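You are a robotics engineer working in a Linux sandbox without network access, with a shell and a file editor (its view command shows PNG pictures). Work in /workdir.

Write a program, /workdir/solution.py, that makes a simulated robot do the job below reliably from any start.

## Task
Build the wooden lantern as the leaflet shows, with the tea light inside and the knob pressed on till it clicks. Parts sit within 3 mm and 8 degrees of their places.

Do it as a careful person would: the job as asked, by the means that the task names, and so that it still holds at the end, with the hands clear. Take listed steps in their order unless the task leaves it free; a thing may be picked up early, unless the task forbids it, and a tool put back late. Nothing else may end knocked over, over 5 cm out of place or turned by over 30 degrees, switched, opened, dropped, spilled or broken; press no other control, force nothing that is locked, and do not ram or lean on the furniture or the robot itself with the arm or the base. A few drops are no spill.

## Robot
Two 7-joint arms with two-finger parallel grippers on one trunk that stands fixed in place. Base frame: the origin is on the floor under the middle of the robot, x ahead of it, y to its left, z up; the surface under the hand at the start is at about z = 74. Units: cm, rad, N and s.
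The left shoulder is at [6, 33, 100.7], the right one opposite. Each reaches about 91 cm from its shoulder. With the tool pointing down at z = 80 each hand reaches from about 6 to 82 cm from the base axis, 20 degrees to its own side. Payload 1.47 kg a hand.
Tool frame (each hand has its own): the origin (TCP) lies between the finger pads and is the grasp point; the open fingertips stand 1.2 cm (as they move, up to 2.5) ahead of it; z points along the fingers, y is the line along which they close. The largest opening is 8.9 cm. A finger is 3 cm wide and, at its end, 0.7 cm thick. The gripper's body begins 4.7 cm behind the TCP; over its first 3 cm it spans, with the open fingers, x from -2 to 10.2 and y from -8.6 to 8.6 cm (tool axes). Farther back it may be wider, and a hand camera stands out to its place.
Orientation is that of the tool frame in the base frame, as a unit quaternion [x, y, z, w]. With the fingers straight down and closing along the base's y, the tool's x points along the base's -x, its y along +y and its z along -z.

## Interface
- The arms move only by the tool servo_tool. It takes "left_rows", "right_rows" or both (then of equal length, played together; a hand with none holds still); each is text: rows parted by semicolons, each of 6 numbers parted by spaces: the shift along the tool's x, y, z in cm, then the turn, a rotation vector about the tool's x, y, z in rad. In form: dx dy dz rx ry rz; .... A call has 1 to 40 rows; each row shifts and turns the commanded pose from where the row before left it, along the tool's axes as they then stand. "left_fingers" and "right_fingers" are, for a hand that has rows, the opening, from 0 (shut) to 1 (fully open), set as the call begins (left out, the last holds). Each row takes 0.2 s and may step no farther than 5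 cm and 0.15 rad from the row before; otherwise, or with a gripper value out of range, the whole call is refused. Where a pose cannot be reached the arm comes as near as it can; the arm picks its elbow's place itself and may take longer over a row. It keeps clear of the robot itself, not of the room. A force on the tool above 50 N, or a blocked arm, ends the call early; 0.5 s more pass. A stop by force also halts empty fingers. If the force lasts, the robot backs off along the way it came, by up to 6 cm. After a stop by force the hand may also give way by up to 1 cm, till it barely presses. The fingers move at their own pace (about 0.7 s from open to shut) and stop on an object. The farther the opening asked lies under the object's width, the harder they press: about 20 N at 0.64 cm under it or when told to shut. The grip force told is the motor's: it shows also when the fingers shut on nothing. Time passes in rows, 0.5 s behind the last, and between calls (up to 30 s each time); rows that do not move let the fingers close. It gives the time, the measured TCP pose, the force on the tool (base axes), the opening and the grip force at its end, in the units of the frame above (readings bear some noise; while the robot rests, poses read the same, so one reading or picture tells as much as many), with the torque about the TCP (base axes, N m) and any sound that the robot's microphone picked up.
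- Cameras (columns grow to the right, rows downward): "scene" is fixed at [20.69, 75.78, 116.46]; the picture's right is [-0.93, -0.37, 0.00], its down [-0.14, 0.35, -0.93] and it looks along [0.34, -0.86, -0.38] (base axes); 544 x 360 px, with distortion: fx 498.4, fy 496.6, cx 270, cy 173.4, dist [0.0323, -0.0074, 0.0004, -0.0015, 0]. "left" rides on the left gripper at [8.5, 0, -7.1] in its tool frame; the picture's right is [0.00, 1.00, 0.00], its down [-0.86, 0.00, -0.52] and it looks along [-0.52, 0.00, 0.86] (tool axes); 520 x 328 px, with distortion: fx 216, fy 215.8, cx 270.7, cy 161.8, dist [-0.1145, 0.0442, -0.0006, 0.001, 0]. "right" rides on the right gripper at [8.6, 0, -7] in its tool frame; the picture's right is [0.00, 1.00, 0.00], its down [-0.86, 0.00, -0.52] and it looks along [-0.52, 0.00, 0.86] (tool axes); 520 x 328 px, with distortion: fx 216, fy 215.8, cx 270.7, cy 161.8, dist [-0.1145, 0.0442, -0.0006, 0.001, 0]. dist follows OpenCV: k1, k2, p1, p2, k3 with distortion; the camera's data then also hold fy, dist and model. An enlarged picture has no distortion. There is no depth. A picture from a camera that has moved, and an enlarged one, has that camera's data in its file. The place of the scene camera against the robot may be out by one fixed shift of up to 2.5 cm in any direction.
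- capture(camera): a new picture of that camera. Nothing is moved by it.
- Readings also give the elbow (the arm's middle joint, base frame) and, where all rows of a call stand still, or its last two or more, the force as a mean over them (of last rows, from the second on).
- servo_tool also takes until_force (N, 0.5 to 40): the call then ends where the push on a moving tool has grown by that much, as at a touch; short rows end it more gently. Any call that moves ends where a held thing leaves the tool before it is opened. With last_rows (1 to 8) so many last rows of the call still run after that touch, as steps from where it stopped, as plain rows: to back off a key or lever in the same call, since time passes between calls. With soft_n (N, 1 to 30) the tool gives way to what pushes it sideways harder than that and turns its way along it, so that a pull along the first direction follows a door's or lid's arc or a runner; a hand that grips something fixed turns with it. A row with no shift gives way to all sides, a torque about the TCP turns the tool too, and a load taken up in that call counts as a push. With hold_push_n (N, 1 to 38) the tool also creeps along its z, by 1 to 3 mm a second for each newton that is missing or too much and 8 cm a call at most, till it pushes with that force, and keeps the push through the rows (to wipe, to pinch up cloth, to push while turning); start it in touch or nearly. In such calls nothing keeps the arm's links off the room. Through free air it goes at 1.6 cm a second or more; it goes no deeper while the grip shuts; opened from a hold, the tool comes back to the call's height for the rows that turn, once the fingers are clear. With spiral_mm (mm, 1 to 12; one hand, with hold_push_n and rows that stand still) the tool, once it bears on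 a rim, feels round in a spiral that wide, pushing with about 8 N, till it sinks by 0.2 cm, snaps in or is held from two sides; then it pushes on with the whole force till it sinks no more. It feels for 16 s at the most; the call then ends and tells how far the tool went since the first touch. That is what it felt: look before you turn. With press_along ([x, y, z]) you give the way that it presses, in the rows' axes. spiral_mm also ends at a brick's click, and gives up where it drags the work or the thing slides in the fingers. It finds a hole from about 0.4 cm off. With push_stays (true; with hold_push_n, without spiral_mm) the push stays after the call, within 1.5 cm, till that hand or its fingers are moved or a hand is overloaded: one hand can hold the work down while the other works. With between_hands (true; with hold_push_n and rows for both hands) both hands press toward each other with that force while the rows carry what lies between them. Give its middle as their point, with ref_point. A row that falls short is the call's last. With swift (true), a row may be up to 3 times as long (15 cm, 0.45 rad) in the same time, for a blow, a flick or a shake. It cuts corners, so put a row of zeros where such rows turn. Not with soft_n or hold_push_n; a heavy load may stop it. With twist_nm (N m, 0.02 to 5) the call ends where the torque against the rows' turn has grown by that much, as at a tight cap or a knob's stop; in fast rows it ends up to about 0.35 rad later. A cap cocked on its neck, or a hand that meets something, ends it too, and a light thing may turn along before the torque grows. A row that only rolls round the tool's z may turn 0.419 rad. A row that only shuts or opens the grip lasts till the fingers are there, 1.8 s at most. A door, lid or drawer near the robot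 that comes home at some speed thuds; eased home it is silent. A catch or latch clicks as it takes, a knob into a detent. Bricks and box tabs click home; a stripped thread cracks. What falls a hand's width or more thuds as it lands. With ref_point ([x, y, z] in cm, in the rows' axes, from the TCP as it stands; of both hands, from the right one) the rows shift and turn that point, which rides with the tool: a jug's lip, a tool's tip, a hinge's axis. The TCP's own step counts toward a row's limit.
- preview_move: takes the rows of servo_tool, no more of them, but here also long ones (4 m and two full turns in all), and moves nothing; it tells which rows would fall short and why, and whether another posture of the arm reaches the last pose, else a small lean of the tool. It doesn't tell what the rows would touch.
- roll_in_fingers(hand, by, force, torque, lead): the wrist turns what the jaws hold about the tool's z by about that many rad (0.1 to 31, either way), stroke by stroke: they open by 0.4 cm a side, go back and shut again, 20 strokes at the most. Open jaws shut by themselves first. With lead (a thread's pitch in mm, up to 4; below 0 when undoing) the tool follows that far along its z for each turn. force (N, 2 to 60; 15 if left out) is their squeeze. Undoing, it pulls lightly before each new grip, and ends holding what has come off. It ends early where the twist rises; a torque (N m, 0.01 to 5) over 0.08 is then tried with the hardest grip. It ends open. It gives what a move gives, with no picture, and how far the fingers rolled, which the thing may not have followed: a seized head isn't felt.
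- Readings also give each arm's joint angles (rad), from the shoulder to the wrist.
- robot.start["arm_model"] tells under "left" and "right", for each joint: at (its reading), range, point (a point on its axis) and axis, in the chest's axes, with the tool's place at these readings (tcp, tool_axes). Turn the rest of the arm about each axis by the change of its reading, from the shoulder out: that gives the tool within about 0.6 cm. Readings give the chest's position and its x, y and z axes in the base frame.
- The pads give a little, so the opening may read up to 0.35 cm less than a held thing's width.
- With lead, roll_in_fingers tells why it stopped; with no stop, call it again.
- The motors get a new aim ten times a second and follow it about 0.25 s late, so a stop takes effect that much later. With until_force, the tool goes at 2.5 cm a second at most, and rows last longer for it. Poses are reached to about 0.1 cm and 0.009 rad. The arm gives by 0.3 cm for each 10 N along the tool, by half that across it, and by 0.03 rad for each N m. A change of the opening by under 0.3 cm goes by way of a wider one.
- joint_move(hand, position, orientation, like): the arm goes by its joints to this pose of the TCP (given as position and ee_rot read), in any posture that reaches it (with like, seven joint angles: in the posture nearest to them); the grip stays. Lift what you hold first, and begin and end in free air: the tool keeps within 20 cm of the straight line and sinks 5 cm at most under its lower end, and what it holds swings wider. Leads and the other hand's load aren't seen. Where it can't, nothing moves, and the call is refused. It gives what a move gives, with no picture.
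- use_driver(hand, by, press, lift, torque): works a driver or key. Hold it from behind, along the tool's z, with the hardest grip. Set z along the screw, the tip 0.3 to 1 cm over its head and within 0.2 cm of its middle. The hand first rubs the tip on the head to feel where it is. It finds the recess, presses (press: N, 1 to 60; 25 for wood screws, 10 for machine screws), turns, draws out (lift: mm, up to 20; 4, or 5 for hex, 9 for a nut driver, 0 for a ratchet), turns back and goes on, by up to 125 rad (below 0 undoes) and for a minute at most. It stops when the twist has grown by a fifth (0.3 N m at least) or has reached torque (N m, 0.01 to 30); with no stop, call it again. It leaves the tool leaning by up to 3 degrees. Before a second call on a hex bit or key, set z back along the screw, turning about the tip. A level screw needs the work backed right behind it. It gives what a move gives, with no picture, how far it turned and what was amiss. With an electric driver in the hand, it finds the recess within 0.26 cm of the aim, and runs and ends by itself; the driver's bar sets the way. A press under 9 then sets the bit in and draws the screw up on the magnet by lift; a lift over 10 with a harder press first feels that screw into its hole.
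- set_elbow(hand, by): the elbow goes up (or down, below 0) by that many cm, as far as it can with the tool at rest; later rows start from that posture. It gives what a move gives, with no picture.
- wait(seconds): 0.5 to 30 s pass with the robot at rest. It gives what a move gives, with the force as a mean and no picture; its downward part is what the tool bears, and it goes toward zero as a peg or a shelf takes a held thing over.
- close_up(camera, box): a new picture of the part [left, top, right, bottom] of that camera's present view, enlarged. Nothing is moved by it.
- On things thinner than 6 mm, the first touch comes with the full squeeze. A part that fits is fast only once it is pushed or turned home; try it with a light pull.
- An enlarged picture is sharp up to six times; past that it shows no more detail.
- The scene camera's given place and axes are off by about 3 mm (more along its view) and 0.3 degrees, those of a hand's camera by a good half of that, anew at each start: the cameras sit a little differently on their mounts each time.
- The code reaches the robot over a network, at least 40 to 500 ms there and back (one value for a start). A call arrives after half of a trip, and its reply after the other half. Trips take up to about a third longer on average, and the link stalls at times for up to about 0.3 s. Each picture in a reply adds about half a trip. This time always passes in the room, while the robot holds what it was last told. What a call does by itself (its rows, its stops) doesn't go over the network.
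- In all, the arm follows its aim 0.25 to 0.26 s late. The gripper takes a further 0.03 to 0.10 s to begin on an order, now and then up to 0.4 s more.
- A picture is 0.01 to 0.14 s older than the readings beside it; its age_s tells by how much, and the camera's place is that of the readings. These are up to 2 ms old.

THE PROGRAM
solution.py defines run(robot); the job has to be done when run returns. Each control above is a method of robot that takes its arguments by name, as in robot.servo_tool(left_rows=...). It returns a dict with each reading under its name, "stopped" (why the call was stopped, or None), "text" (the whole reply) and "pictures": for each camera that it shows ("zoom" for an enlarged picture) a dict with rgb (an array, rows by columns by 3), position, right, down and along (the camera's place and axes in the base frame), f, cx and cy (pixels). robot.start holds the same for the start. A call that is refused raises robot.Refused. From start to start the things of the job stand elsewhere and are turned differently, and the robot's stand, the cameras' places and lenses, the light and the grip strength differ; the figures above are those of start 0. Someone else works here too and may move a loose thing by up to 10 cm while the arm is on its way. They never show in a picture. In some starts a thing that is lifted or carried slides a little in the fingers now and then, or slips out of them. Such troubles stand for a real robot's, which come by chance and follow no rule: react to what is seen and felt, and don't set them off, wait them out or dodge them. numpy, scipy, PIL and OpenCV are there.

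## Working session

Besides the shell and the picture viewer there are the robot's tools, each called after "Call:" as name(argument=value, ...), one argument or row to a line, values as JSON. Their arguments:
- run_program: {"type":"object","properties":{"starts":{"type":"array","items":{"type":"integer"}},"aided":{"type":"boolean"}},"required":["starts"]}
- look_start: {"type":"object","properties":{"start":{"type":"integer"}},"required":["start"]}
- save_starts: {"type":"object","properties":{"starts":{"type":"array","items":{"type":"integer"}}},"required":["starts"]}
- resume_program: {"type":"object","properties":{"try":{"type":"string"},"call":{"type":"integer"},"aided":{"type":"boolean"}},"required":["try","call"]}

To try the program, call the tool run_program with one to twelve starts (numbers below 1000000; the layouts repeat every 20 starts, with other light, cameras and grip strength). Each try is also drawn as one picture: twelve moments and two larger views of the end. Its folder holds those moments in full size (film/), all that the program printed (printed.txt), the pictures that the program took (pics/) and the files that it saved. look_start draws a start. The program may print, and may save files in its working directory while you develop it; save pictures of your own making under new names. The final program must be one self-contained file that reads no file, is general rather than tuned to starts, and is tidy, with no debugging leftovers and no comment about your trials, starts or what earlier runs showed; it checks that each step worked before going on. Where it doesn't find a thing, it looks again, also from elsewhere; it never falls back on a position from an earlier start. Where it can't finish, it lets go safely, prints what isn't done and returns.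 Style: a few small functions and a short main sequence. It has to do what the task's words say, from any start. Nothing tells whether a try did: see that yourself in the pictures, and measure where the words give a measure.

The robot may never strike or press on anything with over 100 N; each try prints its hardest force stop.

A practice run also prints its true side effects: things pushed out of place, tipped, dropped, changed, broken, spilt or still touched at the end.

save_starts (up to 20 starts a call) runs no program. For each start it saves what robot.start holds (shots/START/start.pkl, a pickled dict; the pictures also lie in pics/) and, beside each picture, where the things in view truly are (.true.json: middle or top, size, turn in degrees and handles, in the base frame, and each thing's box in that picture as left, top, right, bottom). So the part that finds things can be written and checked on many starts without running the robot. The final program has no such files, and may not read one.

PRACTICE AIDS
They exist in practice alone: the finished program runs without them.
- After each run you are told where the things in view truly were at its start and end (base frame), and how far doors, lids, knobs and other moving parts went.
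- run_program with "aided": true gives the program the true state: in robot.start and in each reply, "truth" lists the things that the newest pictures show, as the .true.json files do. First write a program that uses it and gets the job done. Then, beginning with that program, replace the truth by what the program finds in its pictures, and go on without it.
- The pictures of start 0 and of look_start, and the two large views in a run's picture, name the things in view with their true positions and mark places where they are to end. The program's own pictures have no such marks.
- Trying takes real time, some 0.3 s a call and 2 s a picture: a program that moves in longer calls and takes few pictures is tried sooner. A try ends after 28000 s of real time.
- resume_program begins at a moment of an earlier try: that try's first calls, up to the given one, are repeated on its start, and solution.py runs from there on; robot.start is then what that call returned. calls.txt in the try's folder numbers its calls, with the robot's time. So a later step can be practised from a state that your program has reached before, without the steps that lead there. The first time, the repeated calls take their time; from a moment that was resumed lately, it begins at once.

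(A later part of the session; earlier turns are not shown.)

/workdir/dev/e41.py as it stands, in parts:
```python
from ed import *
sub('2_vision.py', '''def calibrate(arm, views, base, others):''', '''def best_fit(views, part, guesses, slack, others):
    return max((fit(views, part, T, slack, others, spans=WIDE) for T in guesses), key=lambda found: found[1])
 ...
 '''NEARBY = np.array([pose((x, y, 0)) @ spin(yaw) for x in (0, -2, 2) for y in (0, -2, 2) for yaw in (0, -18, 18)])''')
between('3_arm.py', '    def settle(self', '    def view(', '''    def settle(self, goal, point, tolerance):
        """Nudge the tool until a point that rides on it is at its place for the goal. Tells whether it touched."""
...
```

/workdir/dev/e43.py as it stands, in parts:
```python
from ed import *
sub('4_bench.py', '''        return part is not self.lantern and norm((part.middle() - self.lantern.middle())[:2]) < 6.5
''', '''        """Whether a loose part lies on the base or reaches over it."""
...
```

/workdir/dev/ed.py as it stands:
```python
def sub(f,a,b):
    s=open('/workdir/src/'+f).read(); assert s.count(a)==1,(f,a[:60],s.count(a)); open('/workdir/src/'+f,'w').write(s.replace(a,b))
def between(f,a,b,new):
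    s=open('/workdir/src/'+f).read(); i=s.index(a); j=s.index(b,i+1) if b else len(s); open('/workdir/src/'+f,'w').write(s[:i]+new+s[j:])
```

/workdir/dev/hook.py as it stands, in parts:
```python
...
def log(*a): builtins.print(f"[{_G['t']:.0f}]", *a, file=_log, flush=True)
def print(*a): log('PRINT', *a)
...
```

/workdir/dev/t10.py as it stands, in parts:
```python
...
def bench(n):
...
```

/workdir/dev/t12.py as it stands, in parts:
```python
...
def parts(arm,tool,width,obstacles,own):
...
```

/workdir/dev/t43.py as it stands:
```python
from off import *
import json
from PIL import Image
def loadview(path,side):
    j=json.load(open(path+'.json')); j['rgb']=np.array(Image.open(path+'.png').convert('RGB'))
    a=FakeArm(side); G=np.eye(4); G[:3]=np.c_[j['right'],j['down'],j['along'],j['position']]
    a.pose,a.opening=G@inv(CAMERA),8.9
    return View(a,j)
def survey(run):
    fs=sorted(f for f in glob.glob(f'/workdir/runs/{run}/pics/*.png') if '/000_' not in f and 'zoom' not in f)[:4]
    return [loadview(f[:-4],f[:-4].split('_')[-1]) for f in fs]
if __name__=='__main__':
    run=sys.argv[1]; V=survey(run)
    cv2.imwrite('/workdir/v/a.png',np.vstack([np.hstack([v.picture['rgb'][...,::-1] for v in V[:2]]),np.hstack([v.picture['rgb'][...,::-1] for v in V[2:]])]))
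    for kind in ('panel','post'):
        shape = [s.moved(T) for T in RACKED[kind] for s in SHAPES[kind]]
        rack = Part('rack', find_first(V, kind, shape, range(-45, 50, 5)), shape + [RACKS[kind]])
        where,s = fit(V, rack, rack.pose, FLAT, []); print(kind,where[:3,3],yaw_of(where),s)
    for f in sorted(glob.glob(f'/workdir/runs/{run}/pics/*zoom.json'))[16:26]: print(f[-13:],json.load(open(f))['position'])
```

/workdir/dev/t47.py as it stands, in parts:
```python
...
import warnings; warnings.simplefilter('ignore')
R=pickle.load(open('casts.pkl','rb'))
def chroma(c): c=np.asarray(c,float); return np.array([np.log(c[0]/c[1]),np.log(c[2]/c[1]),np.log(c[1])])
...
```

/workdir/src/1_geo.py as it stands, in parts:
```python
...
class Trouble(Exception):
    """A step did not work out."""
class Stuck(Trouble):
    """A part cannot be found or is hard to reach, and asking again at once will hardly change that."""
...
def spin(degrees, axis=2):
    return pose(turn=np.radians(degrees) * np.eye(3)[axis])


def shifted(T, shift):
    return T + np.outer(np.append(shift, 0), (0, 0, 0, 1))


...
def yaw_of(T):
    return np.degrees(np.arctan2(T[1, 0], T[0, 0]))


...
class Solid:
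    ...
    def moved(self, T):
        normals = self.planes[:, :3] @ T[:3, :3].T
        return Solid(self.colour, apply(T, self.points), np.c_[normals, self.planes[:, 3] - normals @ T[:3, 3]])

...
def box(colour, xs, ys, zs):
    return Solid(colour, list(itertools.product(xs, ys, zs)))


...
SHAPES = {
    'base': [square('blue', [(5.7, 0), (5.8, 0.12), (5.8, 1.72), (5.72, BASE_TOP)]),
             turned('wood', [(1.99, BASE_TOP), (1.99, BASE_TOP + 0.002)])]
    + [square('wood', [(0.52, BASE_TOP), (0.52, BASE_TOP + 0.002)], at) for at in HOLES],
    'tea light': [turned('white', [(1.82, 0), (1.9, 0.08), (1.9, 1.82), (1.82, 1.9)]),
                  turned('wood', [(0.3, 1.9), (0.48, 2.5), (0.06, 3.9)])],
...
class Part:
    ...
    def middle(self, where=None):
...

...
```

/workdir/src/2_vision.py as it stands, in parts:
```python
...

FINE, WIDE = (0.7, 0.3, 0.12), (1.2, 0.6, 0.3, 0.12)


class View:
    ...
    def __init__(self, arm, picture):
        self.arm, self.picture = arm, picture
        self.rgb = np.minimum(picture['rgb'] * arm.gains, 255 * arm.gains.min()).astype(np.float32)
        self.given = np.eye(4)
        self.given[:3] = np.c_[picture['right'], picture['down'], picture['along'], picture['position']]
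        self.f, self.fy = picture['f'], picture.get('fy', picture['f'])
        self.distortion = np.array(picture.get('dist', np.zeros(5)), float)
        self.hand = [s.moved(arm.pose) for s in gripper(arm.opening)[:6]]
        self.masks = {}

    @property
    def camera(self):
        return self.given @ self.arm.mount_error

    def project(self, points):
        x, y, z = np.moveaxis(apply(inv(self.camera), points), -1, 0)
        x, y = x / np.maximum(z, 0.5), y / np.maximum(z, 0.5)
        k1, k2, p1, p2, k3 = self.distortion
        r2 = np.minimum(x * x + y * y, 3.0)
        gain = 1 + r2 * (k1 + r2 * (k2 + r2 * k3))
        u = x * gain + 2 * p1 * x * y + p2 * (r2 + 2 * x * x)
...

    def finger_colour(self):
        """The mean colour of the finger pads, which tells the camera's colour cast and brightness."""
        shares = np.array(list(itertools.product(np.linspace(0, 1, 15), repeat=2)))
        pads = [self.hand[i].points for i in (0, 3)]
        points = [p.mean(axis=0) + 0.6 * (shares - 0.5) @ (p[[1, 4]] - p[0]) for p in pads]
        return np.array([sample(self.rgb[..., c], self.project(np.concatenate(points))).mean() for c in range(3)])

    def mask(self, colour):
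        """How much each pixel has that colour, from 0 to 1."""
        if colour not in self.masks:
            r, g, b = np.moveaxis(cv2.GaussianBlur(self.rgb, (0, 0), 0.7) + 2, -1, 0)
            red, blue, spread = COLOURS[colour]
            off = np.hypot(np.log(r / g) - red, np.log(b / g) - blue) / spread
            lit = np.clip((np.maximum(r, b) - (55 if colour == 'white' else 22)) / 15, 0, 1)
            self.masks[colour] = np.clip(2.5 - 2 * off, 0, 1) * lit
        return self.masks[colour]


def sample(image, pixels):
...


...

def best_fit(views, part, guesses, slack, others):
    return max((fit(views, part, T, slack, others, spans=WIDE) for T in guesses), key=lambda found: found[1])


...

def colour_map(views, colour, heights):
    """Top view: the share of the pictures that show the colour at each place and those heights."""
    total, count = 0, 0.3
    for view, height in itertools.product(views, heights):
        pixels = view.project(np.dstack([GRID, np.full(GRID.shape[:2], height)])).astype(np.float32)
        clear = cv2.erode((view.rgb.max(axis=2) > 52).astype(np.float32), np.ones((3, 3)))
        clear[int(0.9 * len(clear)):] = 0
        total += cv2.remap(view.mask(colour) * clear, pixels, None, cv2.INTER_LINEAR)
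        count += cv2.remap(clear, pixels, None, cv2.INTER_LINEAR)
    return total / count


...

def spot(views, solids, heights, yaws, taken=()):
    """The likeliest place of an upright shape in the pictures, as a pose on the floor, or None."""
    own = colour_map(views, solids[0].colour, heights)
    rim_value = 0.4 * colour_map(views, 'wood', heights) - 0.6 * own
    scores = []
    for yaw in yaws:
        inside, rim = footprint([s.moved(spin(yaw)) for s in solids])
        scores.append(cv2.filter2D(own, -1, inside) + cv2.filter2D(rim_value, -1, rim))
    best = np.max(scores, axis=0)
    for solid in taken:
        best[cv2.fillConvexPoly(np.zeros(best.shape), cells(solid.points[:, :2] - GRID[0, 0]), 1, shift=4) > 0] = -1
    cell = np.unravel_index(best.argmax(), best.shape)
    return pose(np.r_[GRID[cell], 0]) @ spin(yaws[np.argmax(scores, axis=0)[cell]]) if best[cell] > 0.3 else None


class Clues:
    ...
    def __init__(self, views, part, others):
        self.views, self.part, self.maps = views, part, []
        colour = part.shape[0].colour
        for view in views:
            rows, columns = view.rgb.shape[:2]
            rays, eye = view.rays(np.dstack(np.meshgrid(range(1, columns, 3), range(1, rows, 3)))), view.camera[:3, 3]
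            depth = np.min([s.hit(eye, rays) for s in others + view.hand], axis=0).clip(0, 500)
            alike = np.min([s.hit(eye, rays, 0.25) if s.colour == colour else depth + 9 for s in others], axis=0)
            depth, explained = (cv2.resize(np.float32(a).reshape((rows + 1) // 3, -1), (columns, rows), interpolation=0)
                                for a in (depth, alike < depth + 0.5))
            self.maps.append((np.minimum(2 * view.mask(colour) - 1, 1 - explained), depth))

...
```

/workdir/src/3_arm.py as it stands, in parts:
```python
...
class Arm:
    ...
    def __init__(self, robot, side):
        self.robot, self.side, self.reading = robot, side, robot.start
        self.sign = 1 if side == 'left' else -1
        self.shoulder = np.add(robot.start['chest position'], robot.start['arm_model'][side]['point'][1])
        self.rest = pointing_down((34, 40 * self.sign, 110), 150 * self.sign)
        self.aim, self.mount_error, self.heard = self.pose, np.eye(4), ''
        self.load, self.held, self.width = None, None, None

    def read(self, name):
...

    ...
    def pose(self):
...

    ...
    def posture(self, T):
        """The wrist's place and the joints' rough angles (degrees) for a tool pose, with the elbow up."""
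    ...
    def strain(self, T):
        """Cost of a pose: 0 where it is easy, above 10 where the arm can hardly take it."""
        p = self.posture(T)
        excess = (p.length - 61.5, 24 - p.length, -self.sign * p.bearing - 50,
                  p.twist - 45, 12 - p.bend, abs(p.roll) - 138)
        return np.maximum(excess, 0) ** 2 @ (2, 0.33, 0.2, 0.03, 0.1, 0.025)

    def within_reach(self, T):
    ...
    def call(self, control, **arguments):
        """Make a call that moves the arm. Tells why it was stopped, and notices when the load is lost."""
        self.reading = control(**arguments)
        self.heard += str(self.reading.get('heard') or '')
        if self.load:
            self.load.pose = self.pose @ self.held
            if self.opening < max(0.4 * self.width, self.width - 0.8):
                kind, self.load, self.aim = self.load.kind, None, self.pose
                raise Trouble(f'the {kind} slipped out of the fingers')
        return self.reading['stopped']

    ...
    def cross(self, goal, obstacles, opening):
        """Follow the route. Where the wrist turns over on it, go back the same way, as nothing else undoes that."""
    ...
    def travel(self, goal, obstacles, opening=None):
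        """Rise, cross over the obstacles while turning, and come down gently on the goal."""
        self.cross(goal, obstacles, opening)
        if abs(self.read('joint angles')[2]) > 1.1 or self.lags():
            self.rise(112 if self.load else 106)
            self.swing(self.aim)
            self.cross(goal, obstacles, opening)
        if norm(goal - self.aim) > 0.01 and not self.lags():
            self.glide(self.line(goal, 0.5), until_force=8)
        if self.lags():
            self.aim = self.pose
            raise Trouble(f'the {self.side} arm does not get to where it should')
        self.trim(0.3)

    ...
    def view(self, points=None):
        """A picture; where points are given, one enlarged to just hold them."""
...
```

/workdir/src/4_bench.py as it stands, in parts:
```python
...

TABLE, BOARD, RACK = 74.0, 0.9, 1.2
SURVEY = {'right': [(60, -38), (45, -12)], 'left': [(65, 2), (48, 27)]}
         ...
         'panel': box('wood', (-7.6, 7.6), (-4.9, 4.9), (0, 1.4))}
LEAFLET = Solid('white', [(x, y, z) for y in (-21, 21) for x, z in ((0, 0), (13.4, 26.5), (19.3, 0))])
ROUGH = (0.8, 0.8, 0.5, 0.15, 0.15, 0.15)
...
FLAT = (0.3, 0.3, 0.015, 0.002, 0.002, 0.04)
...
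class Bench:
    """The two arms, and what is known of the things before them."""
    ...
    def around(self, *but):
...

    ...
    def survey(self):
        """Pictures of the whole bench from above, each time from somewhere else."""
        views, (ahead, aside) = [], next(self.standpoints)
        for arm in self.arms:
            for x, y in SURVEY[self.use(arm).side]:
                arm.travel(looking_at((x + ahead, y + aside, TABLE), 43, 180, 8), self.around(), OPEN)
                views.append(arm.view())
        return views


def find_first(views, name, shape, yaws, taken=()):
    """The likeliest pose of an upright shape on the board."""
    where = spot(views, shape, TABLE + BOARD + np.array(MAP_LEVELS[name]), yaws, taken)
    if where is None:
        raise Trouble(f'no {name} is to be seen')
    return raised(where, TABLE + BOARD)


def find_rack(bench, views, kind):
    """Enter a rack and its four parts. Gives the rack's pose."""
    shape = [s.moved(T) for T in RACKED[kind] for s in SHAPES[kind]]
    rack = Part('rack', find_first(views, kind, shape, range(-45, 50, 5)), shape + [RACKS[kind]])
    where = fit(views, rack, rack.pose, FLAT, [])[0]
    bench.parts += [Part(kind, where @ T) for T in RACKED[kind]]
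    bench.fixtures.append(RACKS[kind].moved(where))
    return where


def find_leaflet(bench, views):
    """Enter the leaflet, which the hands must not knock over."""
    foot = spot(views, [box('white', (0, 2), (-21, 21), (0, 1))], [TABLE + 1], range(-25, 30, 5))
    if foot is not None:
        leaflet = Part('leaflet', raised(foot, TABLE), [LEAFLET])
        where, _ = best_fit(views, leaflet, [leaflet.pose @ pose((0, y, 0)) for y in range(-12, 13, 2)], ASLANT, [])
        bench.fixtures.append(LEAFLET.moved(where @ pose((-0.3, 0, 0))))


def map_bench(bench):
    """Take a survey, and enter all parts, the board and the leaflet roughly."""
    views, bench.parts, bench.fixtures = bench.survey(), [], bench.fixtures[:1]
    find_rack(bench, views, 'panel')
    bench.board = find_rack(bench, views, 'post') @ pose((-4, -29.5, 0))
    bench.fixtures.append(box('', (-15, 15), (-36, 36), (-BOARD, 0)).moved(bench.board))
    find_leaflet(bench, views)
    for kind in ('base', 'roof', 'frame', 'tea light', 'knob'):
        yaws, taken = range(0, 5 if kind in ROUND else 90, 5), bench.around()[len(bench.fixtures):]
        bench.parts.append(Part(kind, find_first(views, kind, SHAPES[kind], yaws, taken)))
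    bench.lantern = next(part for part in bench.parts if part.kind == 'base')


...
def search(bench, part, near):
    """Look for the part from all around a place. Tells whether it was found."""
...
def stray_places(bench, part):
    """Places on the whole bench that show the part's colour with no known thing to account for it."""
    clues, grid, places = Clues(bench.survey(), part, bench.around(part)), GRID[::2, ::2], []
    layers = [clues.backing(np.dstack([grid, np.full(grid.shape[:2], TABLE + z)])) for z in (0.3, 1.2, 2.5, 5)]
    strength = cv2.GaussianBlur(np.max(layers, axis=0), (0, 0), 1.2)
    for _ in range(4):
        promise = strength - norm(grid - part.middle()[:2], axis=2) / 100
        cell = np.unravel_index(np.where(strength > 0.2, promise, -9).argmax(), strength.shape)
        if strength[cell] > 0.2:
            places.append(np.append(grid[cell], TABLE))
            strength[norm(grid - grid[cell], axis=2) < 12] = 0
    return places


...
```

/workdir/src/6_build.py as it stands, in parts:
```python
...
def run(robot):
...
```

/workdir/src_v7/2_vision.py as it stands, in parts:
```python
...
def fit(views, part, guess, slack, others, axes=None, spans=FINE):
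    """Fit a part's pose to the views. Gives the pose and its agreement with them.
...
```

```bash
cd /workdir/dev; cat > e.py <<'E'
from ed import *
sub('2_vision.py',"""        self.arm, self.picture = arm, picture
        self.rgb = np.minimum(picture['rgb'] * arm.gains, 255 * arm.gains.min()).astype(np.float32)
        self.given = np.eye(4)
""","""        self.arm, self.picture, self.given = arm, picture, np.eye(4)
""")
sub('2_vision.py',"""    @property
    def camera(self):
""","""    @functools.cached_property
    def rgb(self):
        return np.minimum(self.picture['rgb'] * self.arm.gains, 255 * self.arm.gains.min()).astype(np.float32)

    @property
    def camera(self):
""")
between('2_vision.py',"    def finger_colour(self):","    def mask(self, colour):",'''    def white_balance(self):
        """Gains for the colour channels that undo the camera's cast, as the dark grey finger pads show it."""
        shares = np.array(list(itertools.product(np.linspace(-0.3, 0.3, 15), repeat=2)))
        pads = [self.hand[i].points for i in (0, 3)]
        pixels = self.project(np.concatenate([p.mean(axis=0) + shares @ (p[[1, 4]] - p[0]) for p in pads]))
        shown = [sample(np.float32(self.picture['rgb'][..., c]), pixels).mean() for c in range(3)]
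        return np.divide(PAD_GREY, shown) ** 0.7

''')
sub('2_vision.py',"FINE, WIDE = (0.7, 0.3, 0.12), (1.2, 0.6, 0.3, 0.12)\n","FINE, WIDE = (0.7, 0.3, 0.12), (1.2, 0.6, 0.3, 0.12)\nPAD_GREY = (32.3, 30.3, 28.0)\n")
sub('3_arm.py',"""        self.aim, self.mount_error, self.heard = self.pose, np.eye(4), ''
""","""        self.aim, self.mount_error, self.gains = self.pose, np.eye(4), np.ones(3)
        self.wall, self.knocks, self.heard = -np.inf, [], ''
""")
sub('3_arm.py',"""        \"\"\"Cost of a pose: 0 where it is easy, above 10 where the arm can hardly take it.\"\"\"
        p = self.posture(T)
        excess = (p.length - 61.5, 24 - p.length, -self.sign * p.bearing - 50,
                  p.twist - 45, 12 - p.bend, abs(p.roll) - 138)
        return np.maximum(excess, 0) ** 2 @ (2, 0.33, 0.2, 0.03, 0.1, 0.025)
""","""        \"\"\"Cost of a pose: above 10 where the arm can hardly take it, nears the wall or has run into something.\"\"\"
        p = self.posture(T)
        excess = (p.length - 61.5, 24 - p.length, -self.sign * p.bearing - 50, p.twist - 45, 12 - p.bend,
                  abs(p.roll) - 138, self.wall + 12 - min(T[1, 3] - 4, p.wrist[1]))
        knocks = sum(norm(T[:3, 3] - place) < 10 for place in self.knocks)
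        return np.maximum(excess, 0) ** 2 @ (2, 0.33, 0.2, 0.03, 0.1, 0.025, 3) + 50 * knocks
""")
sub('3_arm.py',"""        if self.load:
            self.load.pose = self.pose @ self.held
""","""        if any(word in str(self.reading['stopped']) for word in ('limit', 'blocked')):
            self.knocks.append(self.pose[:3, 3])
        if self.load:
            self.load.pose = self.pose @ self.held
""")
sub('3_arm.py',"""        self.cross(goal, obstacles, opening)
        if abs(self.read('joint angles')[2])""","""        if len(self.knocks) > 2:
            raise Stuck(f'the {self.side} arm keeps running into something')
        self.cross(goal, obstacles, opening)
        if abs(self.read('joint angles')[2])""")
sub('4_bench.py',"""                views.append(arm.view())
        return views
""","""                views.append(arm.view())
            arm.gains = np.mean([view.white_balance() for view in views if view.arm is arm], axis=0)
        return views
""")
between('4_bench.py',"def find_rack(bench","def find_leaflet",'''def find_board(bench, views):
    """Enter the board with its racks and the parts in them, and the wall at the bench's right end."""
    panels = [s.moved(pose((x, 0, 0)) @ spin(90)) for x in SLOTS for s in SHAPES['panel']]
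    guess = find_first(views, 'panel', panels, range(-45, 50, 5)) @ pose(np.negative(PANEL_RACK))
    kit = Part('kit', guess, [s.moved(T) for kind, T in RACKED for s in SHAPES[kind]] + RACKS)
    bench.board, score = best_fit(views, kit, [guess @ pose((x, 0, 0)) for x in (0, -4, 4)], FLAT, [])
    if score < 0.3:
        raise Trouble('no racks are to be seen')
    bench.parts += [Part(kind, bench.board @ T) for kind, T in RACKED]
    bench.fixtures += [s.moved(bench.board) for s in RACKS + [box('', (-15, 15), (-36, 36), (-BOARD, 0))]]
    for arm in bench.arms:
        arm.wall = bench.board[1, 3] - HALF_BENCH


''')
sub('4_bench.py',"""    find_rack(bench, views, 'panel')
    bench.board = find_rack(bench, views, 'post') @ pose((-4, -29.5, 0))
    bench.fixtures.append(box('', (-15, 15), (-36, 36), (-BOARD, 0)).moved(bench.board))
""","""    find_board(bench, views)
""")
between('4_bench.py',"TABLE, BOARD, RACK =","LEAFLET =",'''TABLE, BOARD, HALF_BENCH = 74.0, 0.9, 67
SURVEY = {'right': [(60, -38), (45, -12)], 'left': [(65, 2), (48, 27)]}
MAP_LEVELS = {'base': 1.8, 'roof': 1.2, 'frame': 1.0, 'tea light': 1.4, 'knob': 1.0, 'panel': 10.2}
PANEL_RACK, POST_RACK, SLOTS = (4, 17.5, 0), (4, 29.5, 0), (-6, -2, 2, 6)
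RACKS = [box('wood', (-7.6, 7.6), (-4.9, 4.9), (0, 1.4)).moved(pose(PANEL_RACK)),
         box('wood', (-9.5, 9.5), (-1.8, 1.8), (0, 1.2)).moved(pose(POST_RACK))]
RACKED = ([('panel', pose(PANEL_RACK) @ pose((x, 0, 0)) @ spin(90)) for x in SLOTS]
          + [('post', pose(POST_RACK) @ pose((x, 0, 1.2))) for x in (-7.5, -2.5, 2.5, 7.5)])
''')
sub('4_bench.py',"TABLE + BOARD + np.array(MAP_LEVELS[name])","TABLE + BOARD + MAP_LEVELS[name]")
sub('4_bench.py',"(0, 1))], [TABLE + 1], range","(0, 1))], TABLE + 1, range")
sub('2_vision.py',"def colour_map(views, colour, heights):\n    \"\"\"Top view: the share of the pictures that show the colour at each place and those heights.\"\"\"","def colour_map(views, colour, height):\n    \"\"\"Top view: the share of the pictures that show the colour at each place at that height.\"\"\"")
sub('2_vision.py',"for view, height in itertools.product(views, heights):","for view in views:")
sub('2_vision.py',"def spot(views, solids, heights,","def spot(views, solids, height,")
sub('2_vision.py',"solids[0].colour, heights)","solids[0].colour, height)")
sub('2_vision.py',"'wood', heights)","'wood', height)")
sub('4_bench.py',"    strength = cv2.GaussianBlur(np.max(layers, axis=0), (0, 0), 1.2)\n","    strength = cv2.GaussianBlur(np.max(layers, axis=0), (0, 0), 1.2) * (grid[..., 1] > bench.arm.wall + 8)\n")
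E
python3 e.py
cat > t48.py <<'E'
from t43 import *
from multiprocessing import Pool
R=pickle.load(open('casts.pkl','rb'))
def truth(n):
    T={}
    for f in glob.glob(f'/workdir/shots/{n%20}/pics/*.true.json'):
        j=json.load(open(f)); j=j if isinstance(j,list) else j.get('things',j)
        for t in j: T[t['name']]=t
    return T
def one(run):
    n=int(run.split('start')[1]); V=survey(run)
    for i in (0,2): V[i].arm.gains=V[i+1].arm.gains=(V[i].white_balance()+V[i+1].white_balance())/2
    class Rb: start=pickle.load(open(f"/workdir/shots/{n%20}/start.pkl",'rb'))
    b=Bench(Rb); b.survey=lambda:V; sc=[]
    def bf(*a):
        r=_bf(*a); sc.append(r[1]); return r
    globals()['best_fit']=bf; Bench.__init__.__globals__['best_fit']=bf
    t=time.process_time()
    try: map_bench(b)
    except Trouble as e: return f'{run} {e} {sc}'
    T=truth(n); err={}
    for p in b.parts:
        c=[np.array(t['centre']) for k,t in T.items() if p.kind in k and 'centre' in t]
        if c and p.kind not in('post','panel'): err[p.kind]=min(norm((x-p.middle())[:2]) for x in c)
    bd=[t for k,t in T.items() if 'board' in k]; lf=[t for k,t in T.items() if 'leaflet' in k]
    le=(b.fixtures[-1].low+b.fixtures[-1].high)[:2]/2-lf[0]['centre'][:2] if lf else ''
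    return f"{n} {np.array(sc)} board {b.board[:2,3]-bd[0]['centre'][:2] if bd else ''} {yaw_of(b.board):.1f} leaf {le} "+' '.join(f'{k}:{v:.1f}' for k,v in err.items() if v>1)
_bf=best_fit
with Pool(2) as P:
    for o in P.imap(one,[r for r,o in R]): print(o.replace('  ',' '))
E
head -c 400 ../shots/0/pics/*left.true.json; time OMP_NUM_THREADS=1 python3 t48.py
```

```text
{"time_s": 0.0, "things": [{"name": "battery tea light", "centre": [35.0, 17.1, 76.8], "size": [3.8, 3.8, 3.9], "yaw": 10.0, "tilt": 0, "foot_top_z": [74.9, 78.8], "box": [201, 62, 225, 86]}, {"name": "lantern post", "centre": [42.5, 33.0, 81.3], "size": [1.8, 1.8, 12.7], "yaw": -90.0, "tilt": 0, "foot_top_z": [75.0, 87.7], "box": [296, 110, 315, 143]}, {"name": "lantern post", "centre": [47.5, 330 [0.67 0.54] board [0.35 0.14] 0.1 leaf [ 0.17 -0.03] 
11 [0.67 0.81] board [-0.05 0.27] 0.0 leaf [-0.22 0.33] 
12 [0.46 0.81] board [ 0.08 -0.11] -0.2 leaf 
8 [0.58 0.89] board [0.34 0.16] 0.9 leaf 
1 [0.47 0.34] board [ 0.47 -0.11] 0.9 leaf roof:1.0
2 [0.5 0.31] board [0.21 0.06] 0.0 leaf [ 0.12 -0.2 ] roof:1.3
3 [0.31 0.62] board [-0.23 -0.01] -1.1 leaf 
5 [0.59 0.58] board [ 0.38 -0.28] 0.5 leaf 
6 [0.55 1. ] board [0.34 0.2 ] 0.4 leaf 
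14 [0.33 0.58] board [-0.16 0.18] 0.1 leaf [-0.15 0.02] 
16 [0.42 0.37] board [0.08 0.1 ] 0.3 leaf [0.02 0.36] 
17 [0.52 0.61] board [0.18 0.31] 0.3 leaf 
10 [0.36 0.35] board [0.18 0.05] 0.2 leaf 
13 [0.63 0.59] board [0.13 0.14] 0.1 leaf [-0.02 0.18] 
15 [0.54 0.78] board [-0.34 0.36] -0.6 leaf 
18 [0.61 0.55] board [-0.01 0.17] 0.3 leaf [-0.15 -0.05] 
19 [0.74 0.81] board [0.04 0.16] -0.5 leaf 
4 [0.46 0.41] board [-0.43 -0.17] -0.3 leaf [-0.35 0.24] 
7 [0.68 0.47] board [-0.04 0.29] -0.2 leaf 
9 [0.65 0.67] board [ 0.15 -0. ] -0.0 leaf [-0.12 -0.2 ] 
20 [0.52 0.67] board [ 0.12 -0.09] 0.1 leaf [-0.13 -0.07] 
21 [0.4 0.59] board [-0.15 -0.08] -0.4 leaf 
22 [0.49 0.43] board [-0.01 -0.17] 0.2 leaf [-0.11 -0.07] roof:1.2
23 [0.53 0.75] board [0.21 0.32] -0.1 leaf 
24 [0.66 0.48] board [0.1 0.36] -0.0 leaf [-0.05 0.13] 
26 [0.41 0.36] board [ 3.49 -0.01] -2.6 leaf 
27 [0.58 0.51] board [0.04 0.18] 0.1 leaf roof:1.8
35 [0.54 0.92] board [0.12 0.04] 0.0 leaf 
25 [0.56 0.6 ] board [ 0.2 -0.08] 0.1 leaf 
28 [0.52 0.47] board [ 0.58 -0.14] 1.0 leaf 
29 [0.63 0.52] board [ 0.31 -0.06] -0.0 leaf [0.03 0.26] tea light:36.8
30 [0.77 0.94] board [-0.  0.05] -0.1 leaf 
31 [0.47 0.77] board [0.42 0.17] 0.6 leaf [-0.02 0.19] 
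34 [0.71 0.86] board [0.03 0.05] 0.0 leaf [-0.09 -0.12] 
54 [0.48 0.3 ] board [0.09 0.19] -0.1 leaf [0.01 0.08] 
55 [0.58 0.92] board [0.01 0.1 ] 0.3 leaf 
40 [0.71 0.68] board [0.01 0.14] 0.1 leaf [-0.09 -0.03] 
41 [0.47 0.5 ] board [-0.08 -0.11] -0.2 leaf 
42 [0.64 0.45] board [-0.1  0.19] -0.2 leaf [-0.1  0.18] roof:1.2
43 [0.56 0.63] board [0.25 0.17] 0.6 leaf 
44 [0.64 0.52] board [ 0.07 -0.08] 0.2 leaf [-0.12 0.02] 
45 [0.58 0.48] board [0.45 0.27] 0.1 leaf 
46 [0.62 0.53] board [0.03 0.03] 0.0 leaf 
47 [0.73 0.52] board [ 0.11 -0.08] 0.1 leaf roof:1.4
60 [0.67 0.62] board [0.17 0.35] -0.2 leaf [-0.  0.24] 
63 [0.61 0.44] board [0.28 0.2 ] 0.4 leaf 
70 [0.64 0.86] board [0.11 0.06] -0.1 leaf 
74 [0.73 0.71] board [0.02 0.14] -0.0 leaf [-0.08 0.17] 
75 [0.51 0.9 ] board [ 0.17 -0.01] 0.2 leaf 
77 [0.66 0.95] board [-0.  0.22] -0.1 leaf 
48 [0.71 0.63] board [ 0.3 -0.04] 0.0 leaf 
49 [0.64 0.56] board [ 0.15 -0.02] 0.0 leaf [-0.06 -0.05] tea light:1.3
51 [0.48 0.93] board [0.05 0.14] -0.2 leaf [-0.12 0.18] 
52 [0.32 0.66] board [3.25 0.24] -2.8 leaf 
57 [0.36 0.61] board [0.4 0.27] 0.7 leaf 
50 [0.54 0.8 ] board [-0.53 0.03] -1.5 leaf 
53 [0.68 0.56] board [ 0.09 -0.04] 0.2 leaf [-0.01 -0.21] 
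56 [0.66 0.71] board [0.17 0.14] -0.0 leaf [-0.  0.15] 
58 [0.37 0.39] board [ 0.36 -0.03] 1.3 leaf [-0.2  0.04] 
59 [0.67 0.81] board [-0.1  0.33] -0.2 leaf 
61 [0.77 0.61] board [0.21 0.31] 0.1 leaf 
62 [0.71 0.36] board [0.1 0.11] -0.1 leaf [ 0.13 -0. ] 
64 [0.62 0.47] board [ 0.12 -0.04] 0.1 leaf [-0.04 0.05] 
100 [0.62 0.65] board [0.07 0.02] 0.1 leaf [-0.21 0.16] 
101 [0.37 0.48] board [0.  0.01] -0.2 leaf 
102 [0.7 0.4] board [0.01 0.43] -0.0 leaf [-0.08 0.16] roof:1.4
103 [0.51 0.75] board [-0.1  0.25] 0.0 leaf 
104 [0.55 0.42] board [0.28 0.15] -0.0 leaf [0.11 0.01] 
105 [0.65 0.63] board [0.14 0.07] 0.2 leaf 
106 [0.63 0.52] board [ 0.16 -0.07] 0.0 leaf 
107 [0.66 0.51] board [-0.05 0.42] -0.1 leaf roof:1.4
108 [0.44 0.33] board [0.21 0.17] 0.0 leaf 
109 [0.4 0.65] board [-3.4  0.04] 3.0 leaf [-0.35 0.05] tea light:1.7
real	4m46.587s
user	9m6.319s
sys	0m9.503s
```

```bash
cd /workdir/dev; cat > e.py <<'E'
from ed import *
sub('4_bench.py',"""best_fit(views, kit, [guess @ pose((x, 0, 0)) for x in (0, -4, 4)], FLAT, [])
    if score < 0.3:""","""fit(views, kit, guess, FLAT, [], spans=WIDE)
    if score < 0.15:""")
E
python3 e.py
cat > t49.py <<'E'
from t43 import *
run=sorted(glob.glob(f'/workdir/runs/*_start{sys.argv[1]}'))[-1].split('/')[-1]
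for bal in (0,1):
    V=survey(run)
    if bal:
        for i in (0,2): V[i].arm.gains=V[i+1].arm.gains=(V[i].white_balance()+V[i+1].white_balance())/2
    class Rb: start=pickle.load(open(f"/workdir/shots/{int(sys.argv[1])%20}/start.pkl",'rb'))
    b=Bench(Rb); b.survey=lambda:V; map_bench(b); print([(p.kind,p.middle()) for p in b.parts[8:]],V[0].arm.gains,V[2].arm.gains)
ims=[np.uint8(v.rgb[...,::-1].clip(0,255)).copy() for v in V]
for v,im in zip(V,ims): cv2.circle(im,tuple(v.project(b.parts[11].middle()).astype(int)),14,(0,255,0))
m=[np.uint8(v.mask('white')*255)[...,None].repeat(3,2) for v in V[:2]]
cv2.imwrite('/workdir/v/a.png',np.vstack([np.hstack(ims[:2]),np.hstack(ims[2:]),np.hstack(m)]))
E
python3 t49.py 29
```

```text
[('base', array([ 45.4, -16.2,  75.8])), ('roof', array([ 29.4, -17.8,  78. ])), ('frame', array([ 48.8, -32.2,  75.5])), ('tea light', array([ 60.6 , -10.2 ,  76.85])), ('knob', array([ 38.6, -51.2,  76.2]))] [1. 1. 1.] [1. 1. 1.]
[('base', array([ 45.4, -16.2,  75.8])), ('roof', array([ 29.4, -17.8,  78. ])), ('frame', array([ 48.8, -32.2,  75.5])), ('tea light', array([ 60.6 , -10.2 ,  76.85])), ('knob', array([ 38.6, -51.2,  76.2]))] [1.07 1.07 1.06] [0.96 0.97 0.97]
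```

View /workdir/v/a.png

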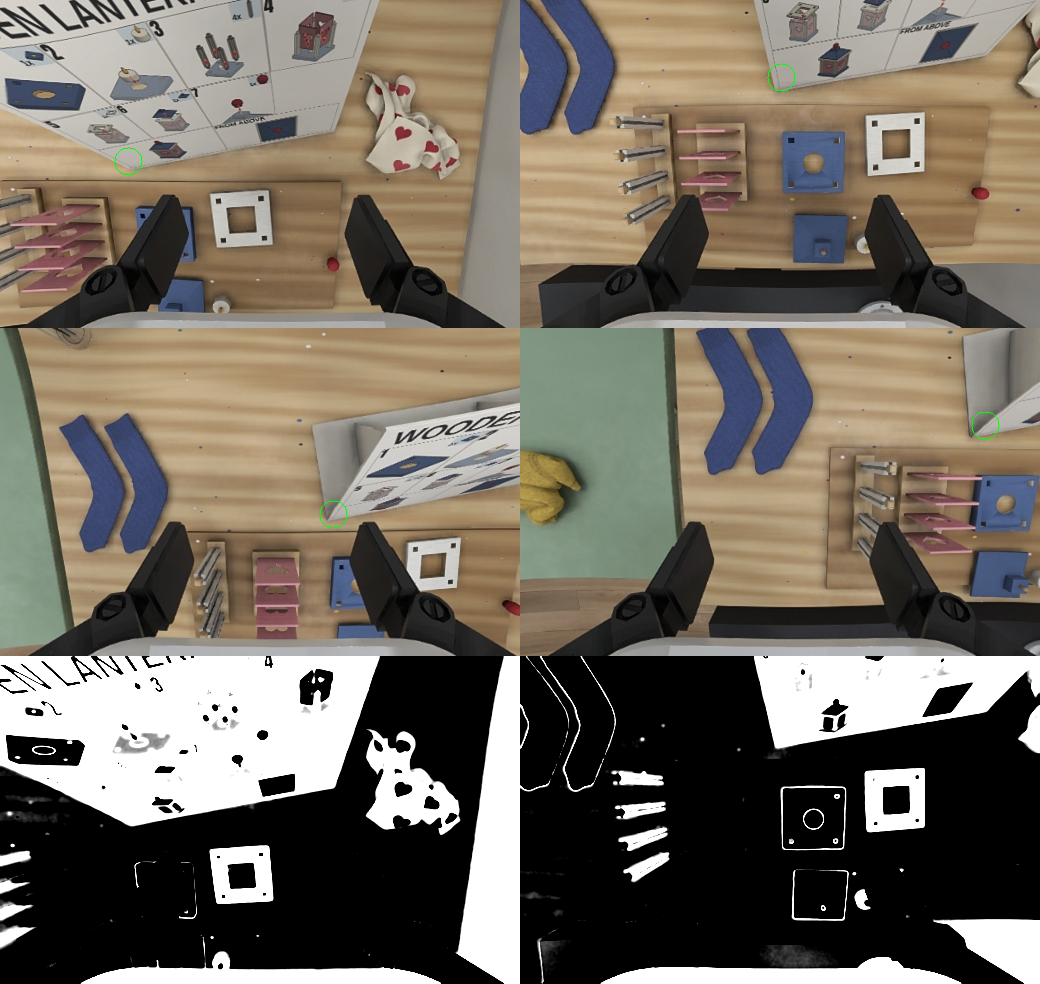

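```bash
cd /workdir/dev; cat > e.py <<'E'
from ed import *
sub('4_bench.py',"bench.around()[len(bench.fixtures):]","[s for s in bench.around() if s.colour]")
E
python3 e.py; sed -i 's/    def bf(\*a):/    def bf(*a,**k):/; s/r=_bf(\*a); sc.append(r\[1\]); return r/r=_bf(*a,**k); sc.extend([r[1]]*(a[1].kind=="kit")); return r/; s/best_fit/fit/g' t48.py; time OMP_NUM_THREADS=1 python3 t48.py > t48.txt; python3 - <<'E'
import re,numpy as np
L=open('t48.txt').read().splitlines()
S=[];B=[]
for l in L:
    m=re.match(r'(\d+) \[(.*?)\] board \[(.*?)\] (\S+)',l)
    if not m: print(l); continue
    s=float(m[2]); b=np.r_[np.array(m[3].split(),float),float(m[4])]; S.append(s); B.append(b)
    if s<0.33 or abs(b[:2]).max()>0.55 or abs(b[2])>1.2 or re.search(r':([2-9]|\d\d)\.',l): print(l)
print(len(S),min(S),np.std(B,0),np.mean(B,0))
E
```

```text
3 [0.31] board [-0.23 -0.01] -1.1 leaf 
28 [0.52] board [ 0.58 -0.14] 1.0 leaf 
29 [0.63] board [ 0.31 -0.06] -0.0 leaf [0.03 0.26] tea light:45.1
52 [0.3] board [-0.12 0.1 ] 0.3 leaf 
50 [0.54] board [-0.53 0.03] -1.5 leaf 
58 [0.37] board [ 0.36 -0.03] 1.3 leaf [-0.2  0.04] 
73 0.3 [0.19794914 0.15349693 0.39421126] [0.09479452 0.09684932 0.06575342]
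real	3m45.092s
user	7m10.746s
sys	0m8.858s
```

```bash
cd /workdir/dev; cat > e.py <<'E'
from ed import *
sub('4_bench.py',"'right': [(60, -38), (45, -12)]","'right': [(38, -35), (60, -38), (45, -12)]")
E
python3 e.py; cat > wall.py <<'E'

# dev: pretend that parts lie by the wall
_prepare = prepare
def prepare(bench):
    _prepare(bench); w = bench.arm.wall; log('wall', w, [a.gains for a in bench.arms])
    if abs(bench.board[0, 3] - 46) < 1 and abs(bench.board[1, 3] - 3.5) < 1 and bench.arms[1].gains[0] > 0.93 * bench.arms[1].gains[1]:
        for kind, at in (('tea light', (43, w + 4)), ('frame', (66, w + 12))):
            p = next(p for p in bench.parts if p.kind == kind); p.pose = shifted(p.pose, (*(at - p.pose[:2, 3]), 0))
E
cd ..; ./mk.sh dev/hook.py dev/wall.py
```

```text
(no output)
```

Call:
run_program(
  starts=[104,29,24,20],
  aided=false,
)

```text
start 104: the program ran to its end; ended at 798 s after 405 calls; force stops 0; side effects: none; picture: runs/028_start104/film.png
truly, at the start (base frame, cm): battery tea light middle [36.8, -22.7, 76.8], turned -170.0 degrees; lantern post middle [42.5, 33.0, 81.3], turned -90.0 degrees; lantern post middle [47.5, 33.0, 81.3], turned -90.0 degrees; lantern post middle [52.5, 33.0, 81.3], turned -90.0 degrees; lantern post middle [57.5, 33.0, 81.3], turned -90.0 degrees; lantern panel middle [44.0, 21.0, 80.1], turned -90.0 degrees; lantern panel middle [48.0, 21.0, 80.1], turned -90.0 degrees; lantern panel middle [52.0, 21.0, 80.1], turned -90.0 degrees; lantern panel middle [56.0, 21.0, 80.1], turned -90.0 degrees; lantern frame middle [53.5, -12.5, 75.5], turned -86.0 degrees; lantern roof middle [44.6, -34.7, 77.7], turned -116.0 degrees; lantern knob middle [38.2, -16.8, 76.2], turned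 135.0 degrees; lantern project board middle [46.0, 3.5, 75.1], turned -90.0 degrees; lantern base middle [50.0, 3.5, 75.8], turned -90.0 degrees; lantern leaflet middle [72.7, -2.6, 87.3], turned -89.0 degrees; blue sock middle [69.9, 49.5, 74.4], its own corners (two of the hem, then the upper outer ends) [[55.8, 53.2, 74.5], [69.1, 42.9, 74.5], [85.1, 50.2, 74.6], [82.4, 55.2, 74.7]], the middle of its top edge [67.1, 50.0, 74.1], 100% lying open
truly, at the end (base frame, cm): battery tea light middle [49.9, 3.3, 78.0], turned -161.0 degrees; lantern post middle [54.1, -0.9, 81.9], turned -90.0 degrees; lantern post middle [54.2, 7.6, 81.9], turned -90.0 degrees; lantern post middle [45.7, -0.9, 81.9], turned -90.0 degrees; lantern post middle [45.7, 7.6, 81.9], turned -90.0 degrees; lantern panel middle [54.2, 3.3, 81.9], turned -90.0 degrees; lantern panel middle [49.9, -0.9, 81.9], turned 0.0 degrees; lantern panel middle [49.9, 7.5, 81.9], turned 0.0 degrees; lantern panel middle [45.7, 3.3, 81.9], turned -90.0 degrees; lantern frame middle [49.9, 3.4, 87.8], turned -90.0 degrees; lantern roof middle [49.9, 3.3, 90.7], turned 180.0 degrees; lantern knob middle [49.9, 3.3, 94.1], turned 143.0 degrees

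start 29: the program ran to its end; ended at 863 s after 429 calls; force stops 0; side effects: none; picture: runs/028_start29/film.png
truly, at the start (base frame, cm): battery tea light middle [28.1, -27.4, 76.8], turned 131.0 degrees; lantern post middle [37.5, 13.0, 81.3], turned -90.0 degrees; lantern post middle [42.5, 13.0, 81.3], turned -90.0 degrees; lantern post middle [47.5, 13.0, 81.3], turned -90.0 degrees; lantern post middle [52.5, 13.0, 81.3], turned -90.0 degrees; lantern panel middle [39.0, 1.0, 80.1], turned -90.0 degrees; lantern panel middle [43.0, 1.0, 80.1], turned -90.0 degrees; lantern panel middle [47.0, 1.0, 80.1], turned -90.0 degrees; lantern panel middle [51.0, 1.0, 80.1], turned -90.0 degrees; lantern frame middle [48.5, -32.5, 75.5], turned -86.0 degrees; lantern roof middle [29.1, -18.1, 78.0], turned -2.0 degrees; lantern knob middle [38.5, -51.3, 76.2], turned 2.0 degrees; lantern project board middle [41.0, -16.5, 75.1], turned -90.0 degrees; lantern base middle [45.0, -16.5, 75.8], turned -90.0 degrees; lantern leaflet middle [71.6, -28.2, 87.3], turned -80.0 degrees; blue sock middle [64.9, 29.5, 74.4], its own corners (two of the hem, then the upper outer ends) [[50.8, 33.3, 74.5], [64.1, 23.0, 74.5], [80.1, 30.2, 74.6], [77.4, 35.3, 74.7]], the middle of its top edge [62.1, 30.0, 74.1], 100% lying open
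truly, at the end (base frame, cm): battery tea light middle [45.2, -16.5, 78.0], turned 166.0 degrees; lantern post middle [49.4, -20.7, 81.9], turned 180.0 degrees; lantern post middle [41.0, -20.7, 81.9], turned -90.0 degrees; lantern post middle [49.4, -12.3, 81.9], turned -180.0 degrees; lantern post middle [40.9, -12.3, 81.9], turned -90.0 degrees; lantern panel middle [45.3, -20.7, 81.9], turned -180.0 degrees; lantern panel middle [49.4, -16.6, 81.9], turned -90.0 degrees; lantern panel middle [41.0, -16.6, 81.9], turned -90.0 degrees; lantern panel middle [45.1, -12.4, 81.9], turned -180.0 degrees; lantern frame middle [45.2, -16.6, 87.8], turned -90.0 degrees; lantern roof middle [45.1, -16.5, 90.7], turned -90.0 degrees; lantern knob middle [45.1, -16.5, 94.1], turned 54.0 degrees; lantern base middle [45.2, -16.5, 75.8], turned -90.0 degrees; lantern project board middle [41.0, -16.5, 75.1], turned -90.0 degrees

start 24: the program ran to its end; ended at 1099 s after 545 calls; force stops 0; side effects: none; picture: runs/028_start24/film.png
truly, at the start (base frame, cm): battery tea light middle [36.8, -22.7, 76.8], turned -170.0 degrees; lantern post middle [42.5, 33.0, 81.3], turned -90.0 degrees; lantern post middle [47.5, 33.0, 81.3], turned -90.0 degrees; lantern post middle [52.5, 33.0, 81.3], turned -90.0 degrees; lantern post middle [57.5, 33.0, 81.3], turned -90.0 degrees; lantern panel middle [44.0, 21.0, 80.1], turned -90.0 degrees; lantern panel middle [48.0, 21.0, 80.1], turned -90.0 degrees; lantern panel middle [52.0, 21.0, 80.1], turned -90.0 degrees; lantern panel middle [56.0, 21.0, 80.1], turned -90.0 degrees; lantern frame middle [53.5, -12.5, 75.5], turned -86.0 degrees; lantern roof middle [44.6, -34.7, 77.7], turned -116.0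 degrees; lantern knob middle [38.2, -16.8, 76.2], turned 135.0 degrees; lantern base middle [50.0, 3.5, 75.8], turned -90.0 degrees; lantern project board middle [46.0, 3.5, 75.1], turned -90.0 degrees; lantern leaflet middle [72.7, -2.6, 87.3], turned -89.0 degrees; blue sock middle [69.9, 49.5, 74.4], its own corners (two of the hem, then the upper outer ends) [[55.8, 53.2, 74.5], [69.1, 42.9, 74.5], [85.1, 50.2, 74.6], [82.4, 55.2, 74.7]], the middle of its top edge [67.1, 50.0, 74.1], 100% lying open
truly, at the end (base frame, cm): battery tea light middle [49.7, 3.4, 78.0], turned -148.0 degrees; lantern post middle [53.9, -0.8, 81.9], turned -91.0 degrees; lantern post middle [54.0, 7.6, 81.9], turned -91.0 degrees; lantern post middle [45.6, -0.7, 81.9], turned -92.0 degrees; lantern post middle [45.6, 7.7, 81.9], turned -90.0 degrees; lantern panel middle [54.0, 3.4, 81.9], turned -91.0 degrees; lantern panel middle [49.8, -0.7, 81.9], turned 0.0 degrees; lantern panel middle [49.9, 7.6, 81.9], turned 0.0 degrees; lantern panel middle [45.7, 3.5, 81.9], turned -90.0 degrees; lantern frame middle [49.8, 3.5, 87.8], turned -91.0 degrees; lantern roof middle [49.7, 3.4, 90.7], turned 179.0 degrees; lantern knob middle [49.7, 3.4, 94.1], turned 119.0 degrees

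start 20: the program ran to its end; ended at 1480 s after 706 calls; force stops 0; side effects: none; picture: runs/028_start20/film.png
truly, at the start (base frame, cm): battery tea light middle [35.0, 17.1, 76.8], turned 10.0 degrees; lantern post middle [42.5, 33.0, 81.3], turned -90.0 degrees; lantern post middle [47.5, 33.0, 81.3], turned -90.0 degrees; lantern post middle [52.5, 33.0, 81.3], turned -90.0 degrees; lantern post middle [57.5, 33.0, 81.3], turned -90.0 degrees; lantern panel middle [44.0, 21.0, 80.1], turned -90.0 degrees; lantern panel middle [48.0, 21.0, 80.1], turned -90.0 degrees; lantern panel middle [52.0, 21.0, 80.1], turned -90.0 degrees; lantern panel middle [56.0, 21.0, 80.1], turned -90.0 degrees; lantern frame middle [53.5, -12.5, 75.5], turned -86.0 degrees; lantern roof middle [35.5, -22.9, 78.0], turned 57.0 degrees; lantern knob middle [62.7, 1.5, 75.3], turned -126.0 degrees; lantern base middle [50.0, 3.5, 75.8], turned -90.0 degrees; lantern project board middle [46.0, 3.5, 75.1], turned -90.0 degrees; blue sock middle [69.9, 49.5, 74.4], its own corners (two of the hem, then the upper outer ends) [[55.8, 53.2, 74.5], [69.1, 42.9, 74.5], [85.1, 50.2, 74.6], [82.4, 55.2, 74.7]], the middle of its top edge [67.1, 50.0, 74.1], 100% lying open; lantern leaflet middle [79.7, 4.5, 87.3], turned -89.0 degrees
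truly, at the end (base frame, cm): battery tea light middle [49.9, 3.4, 78.0], turned 5.0 degrees; lantern post middle [54.2, -0.7, 81.9], turned -90.0 degrees; lantern post middle [54.2, 7.6, 81.9], turned -90.0 degrees; lantern post middle [45.8, -0.8, 81.9], turned -90.0 degrees; lantern post middle [45.8, 7.6, 81.9], turned -90.0 degrees; lantern panel middle [54.2, 3.4, 81.9], turned -91.0 degrees; lantern panel middle [50.0, -0.8, 81.9], turned 1.0 degrees; lantern panel middle [50.0, 7.6, 81.9], turned 0.0 degrees; lantern panel middle [45.8, 3.4, 81.9], turned -90.0 degrees; lantern frame middle [50.0, 3.4, 87.8], turned -90.0 degrees; lantern roof middle [50.1, 3.5, 90.7], turned 0.0 degrees; lantern knob middle [50.1, 3.5, 94.1], turned -134.0 degrees
```

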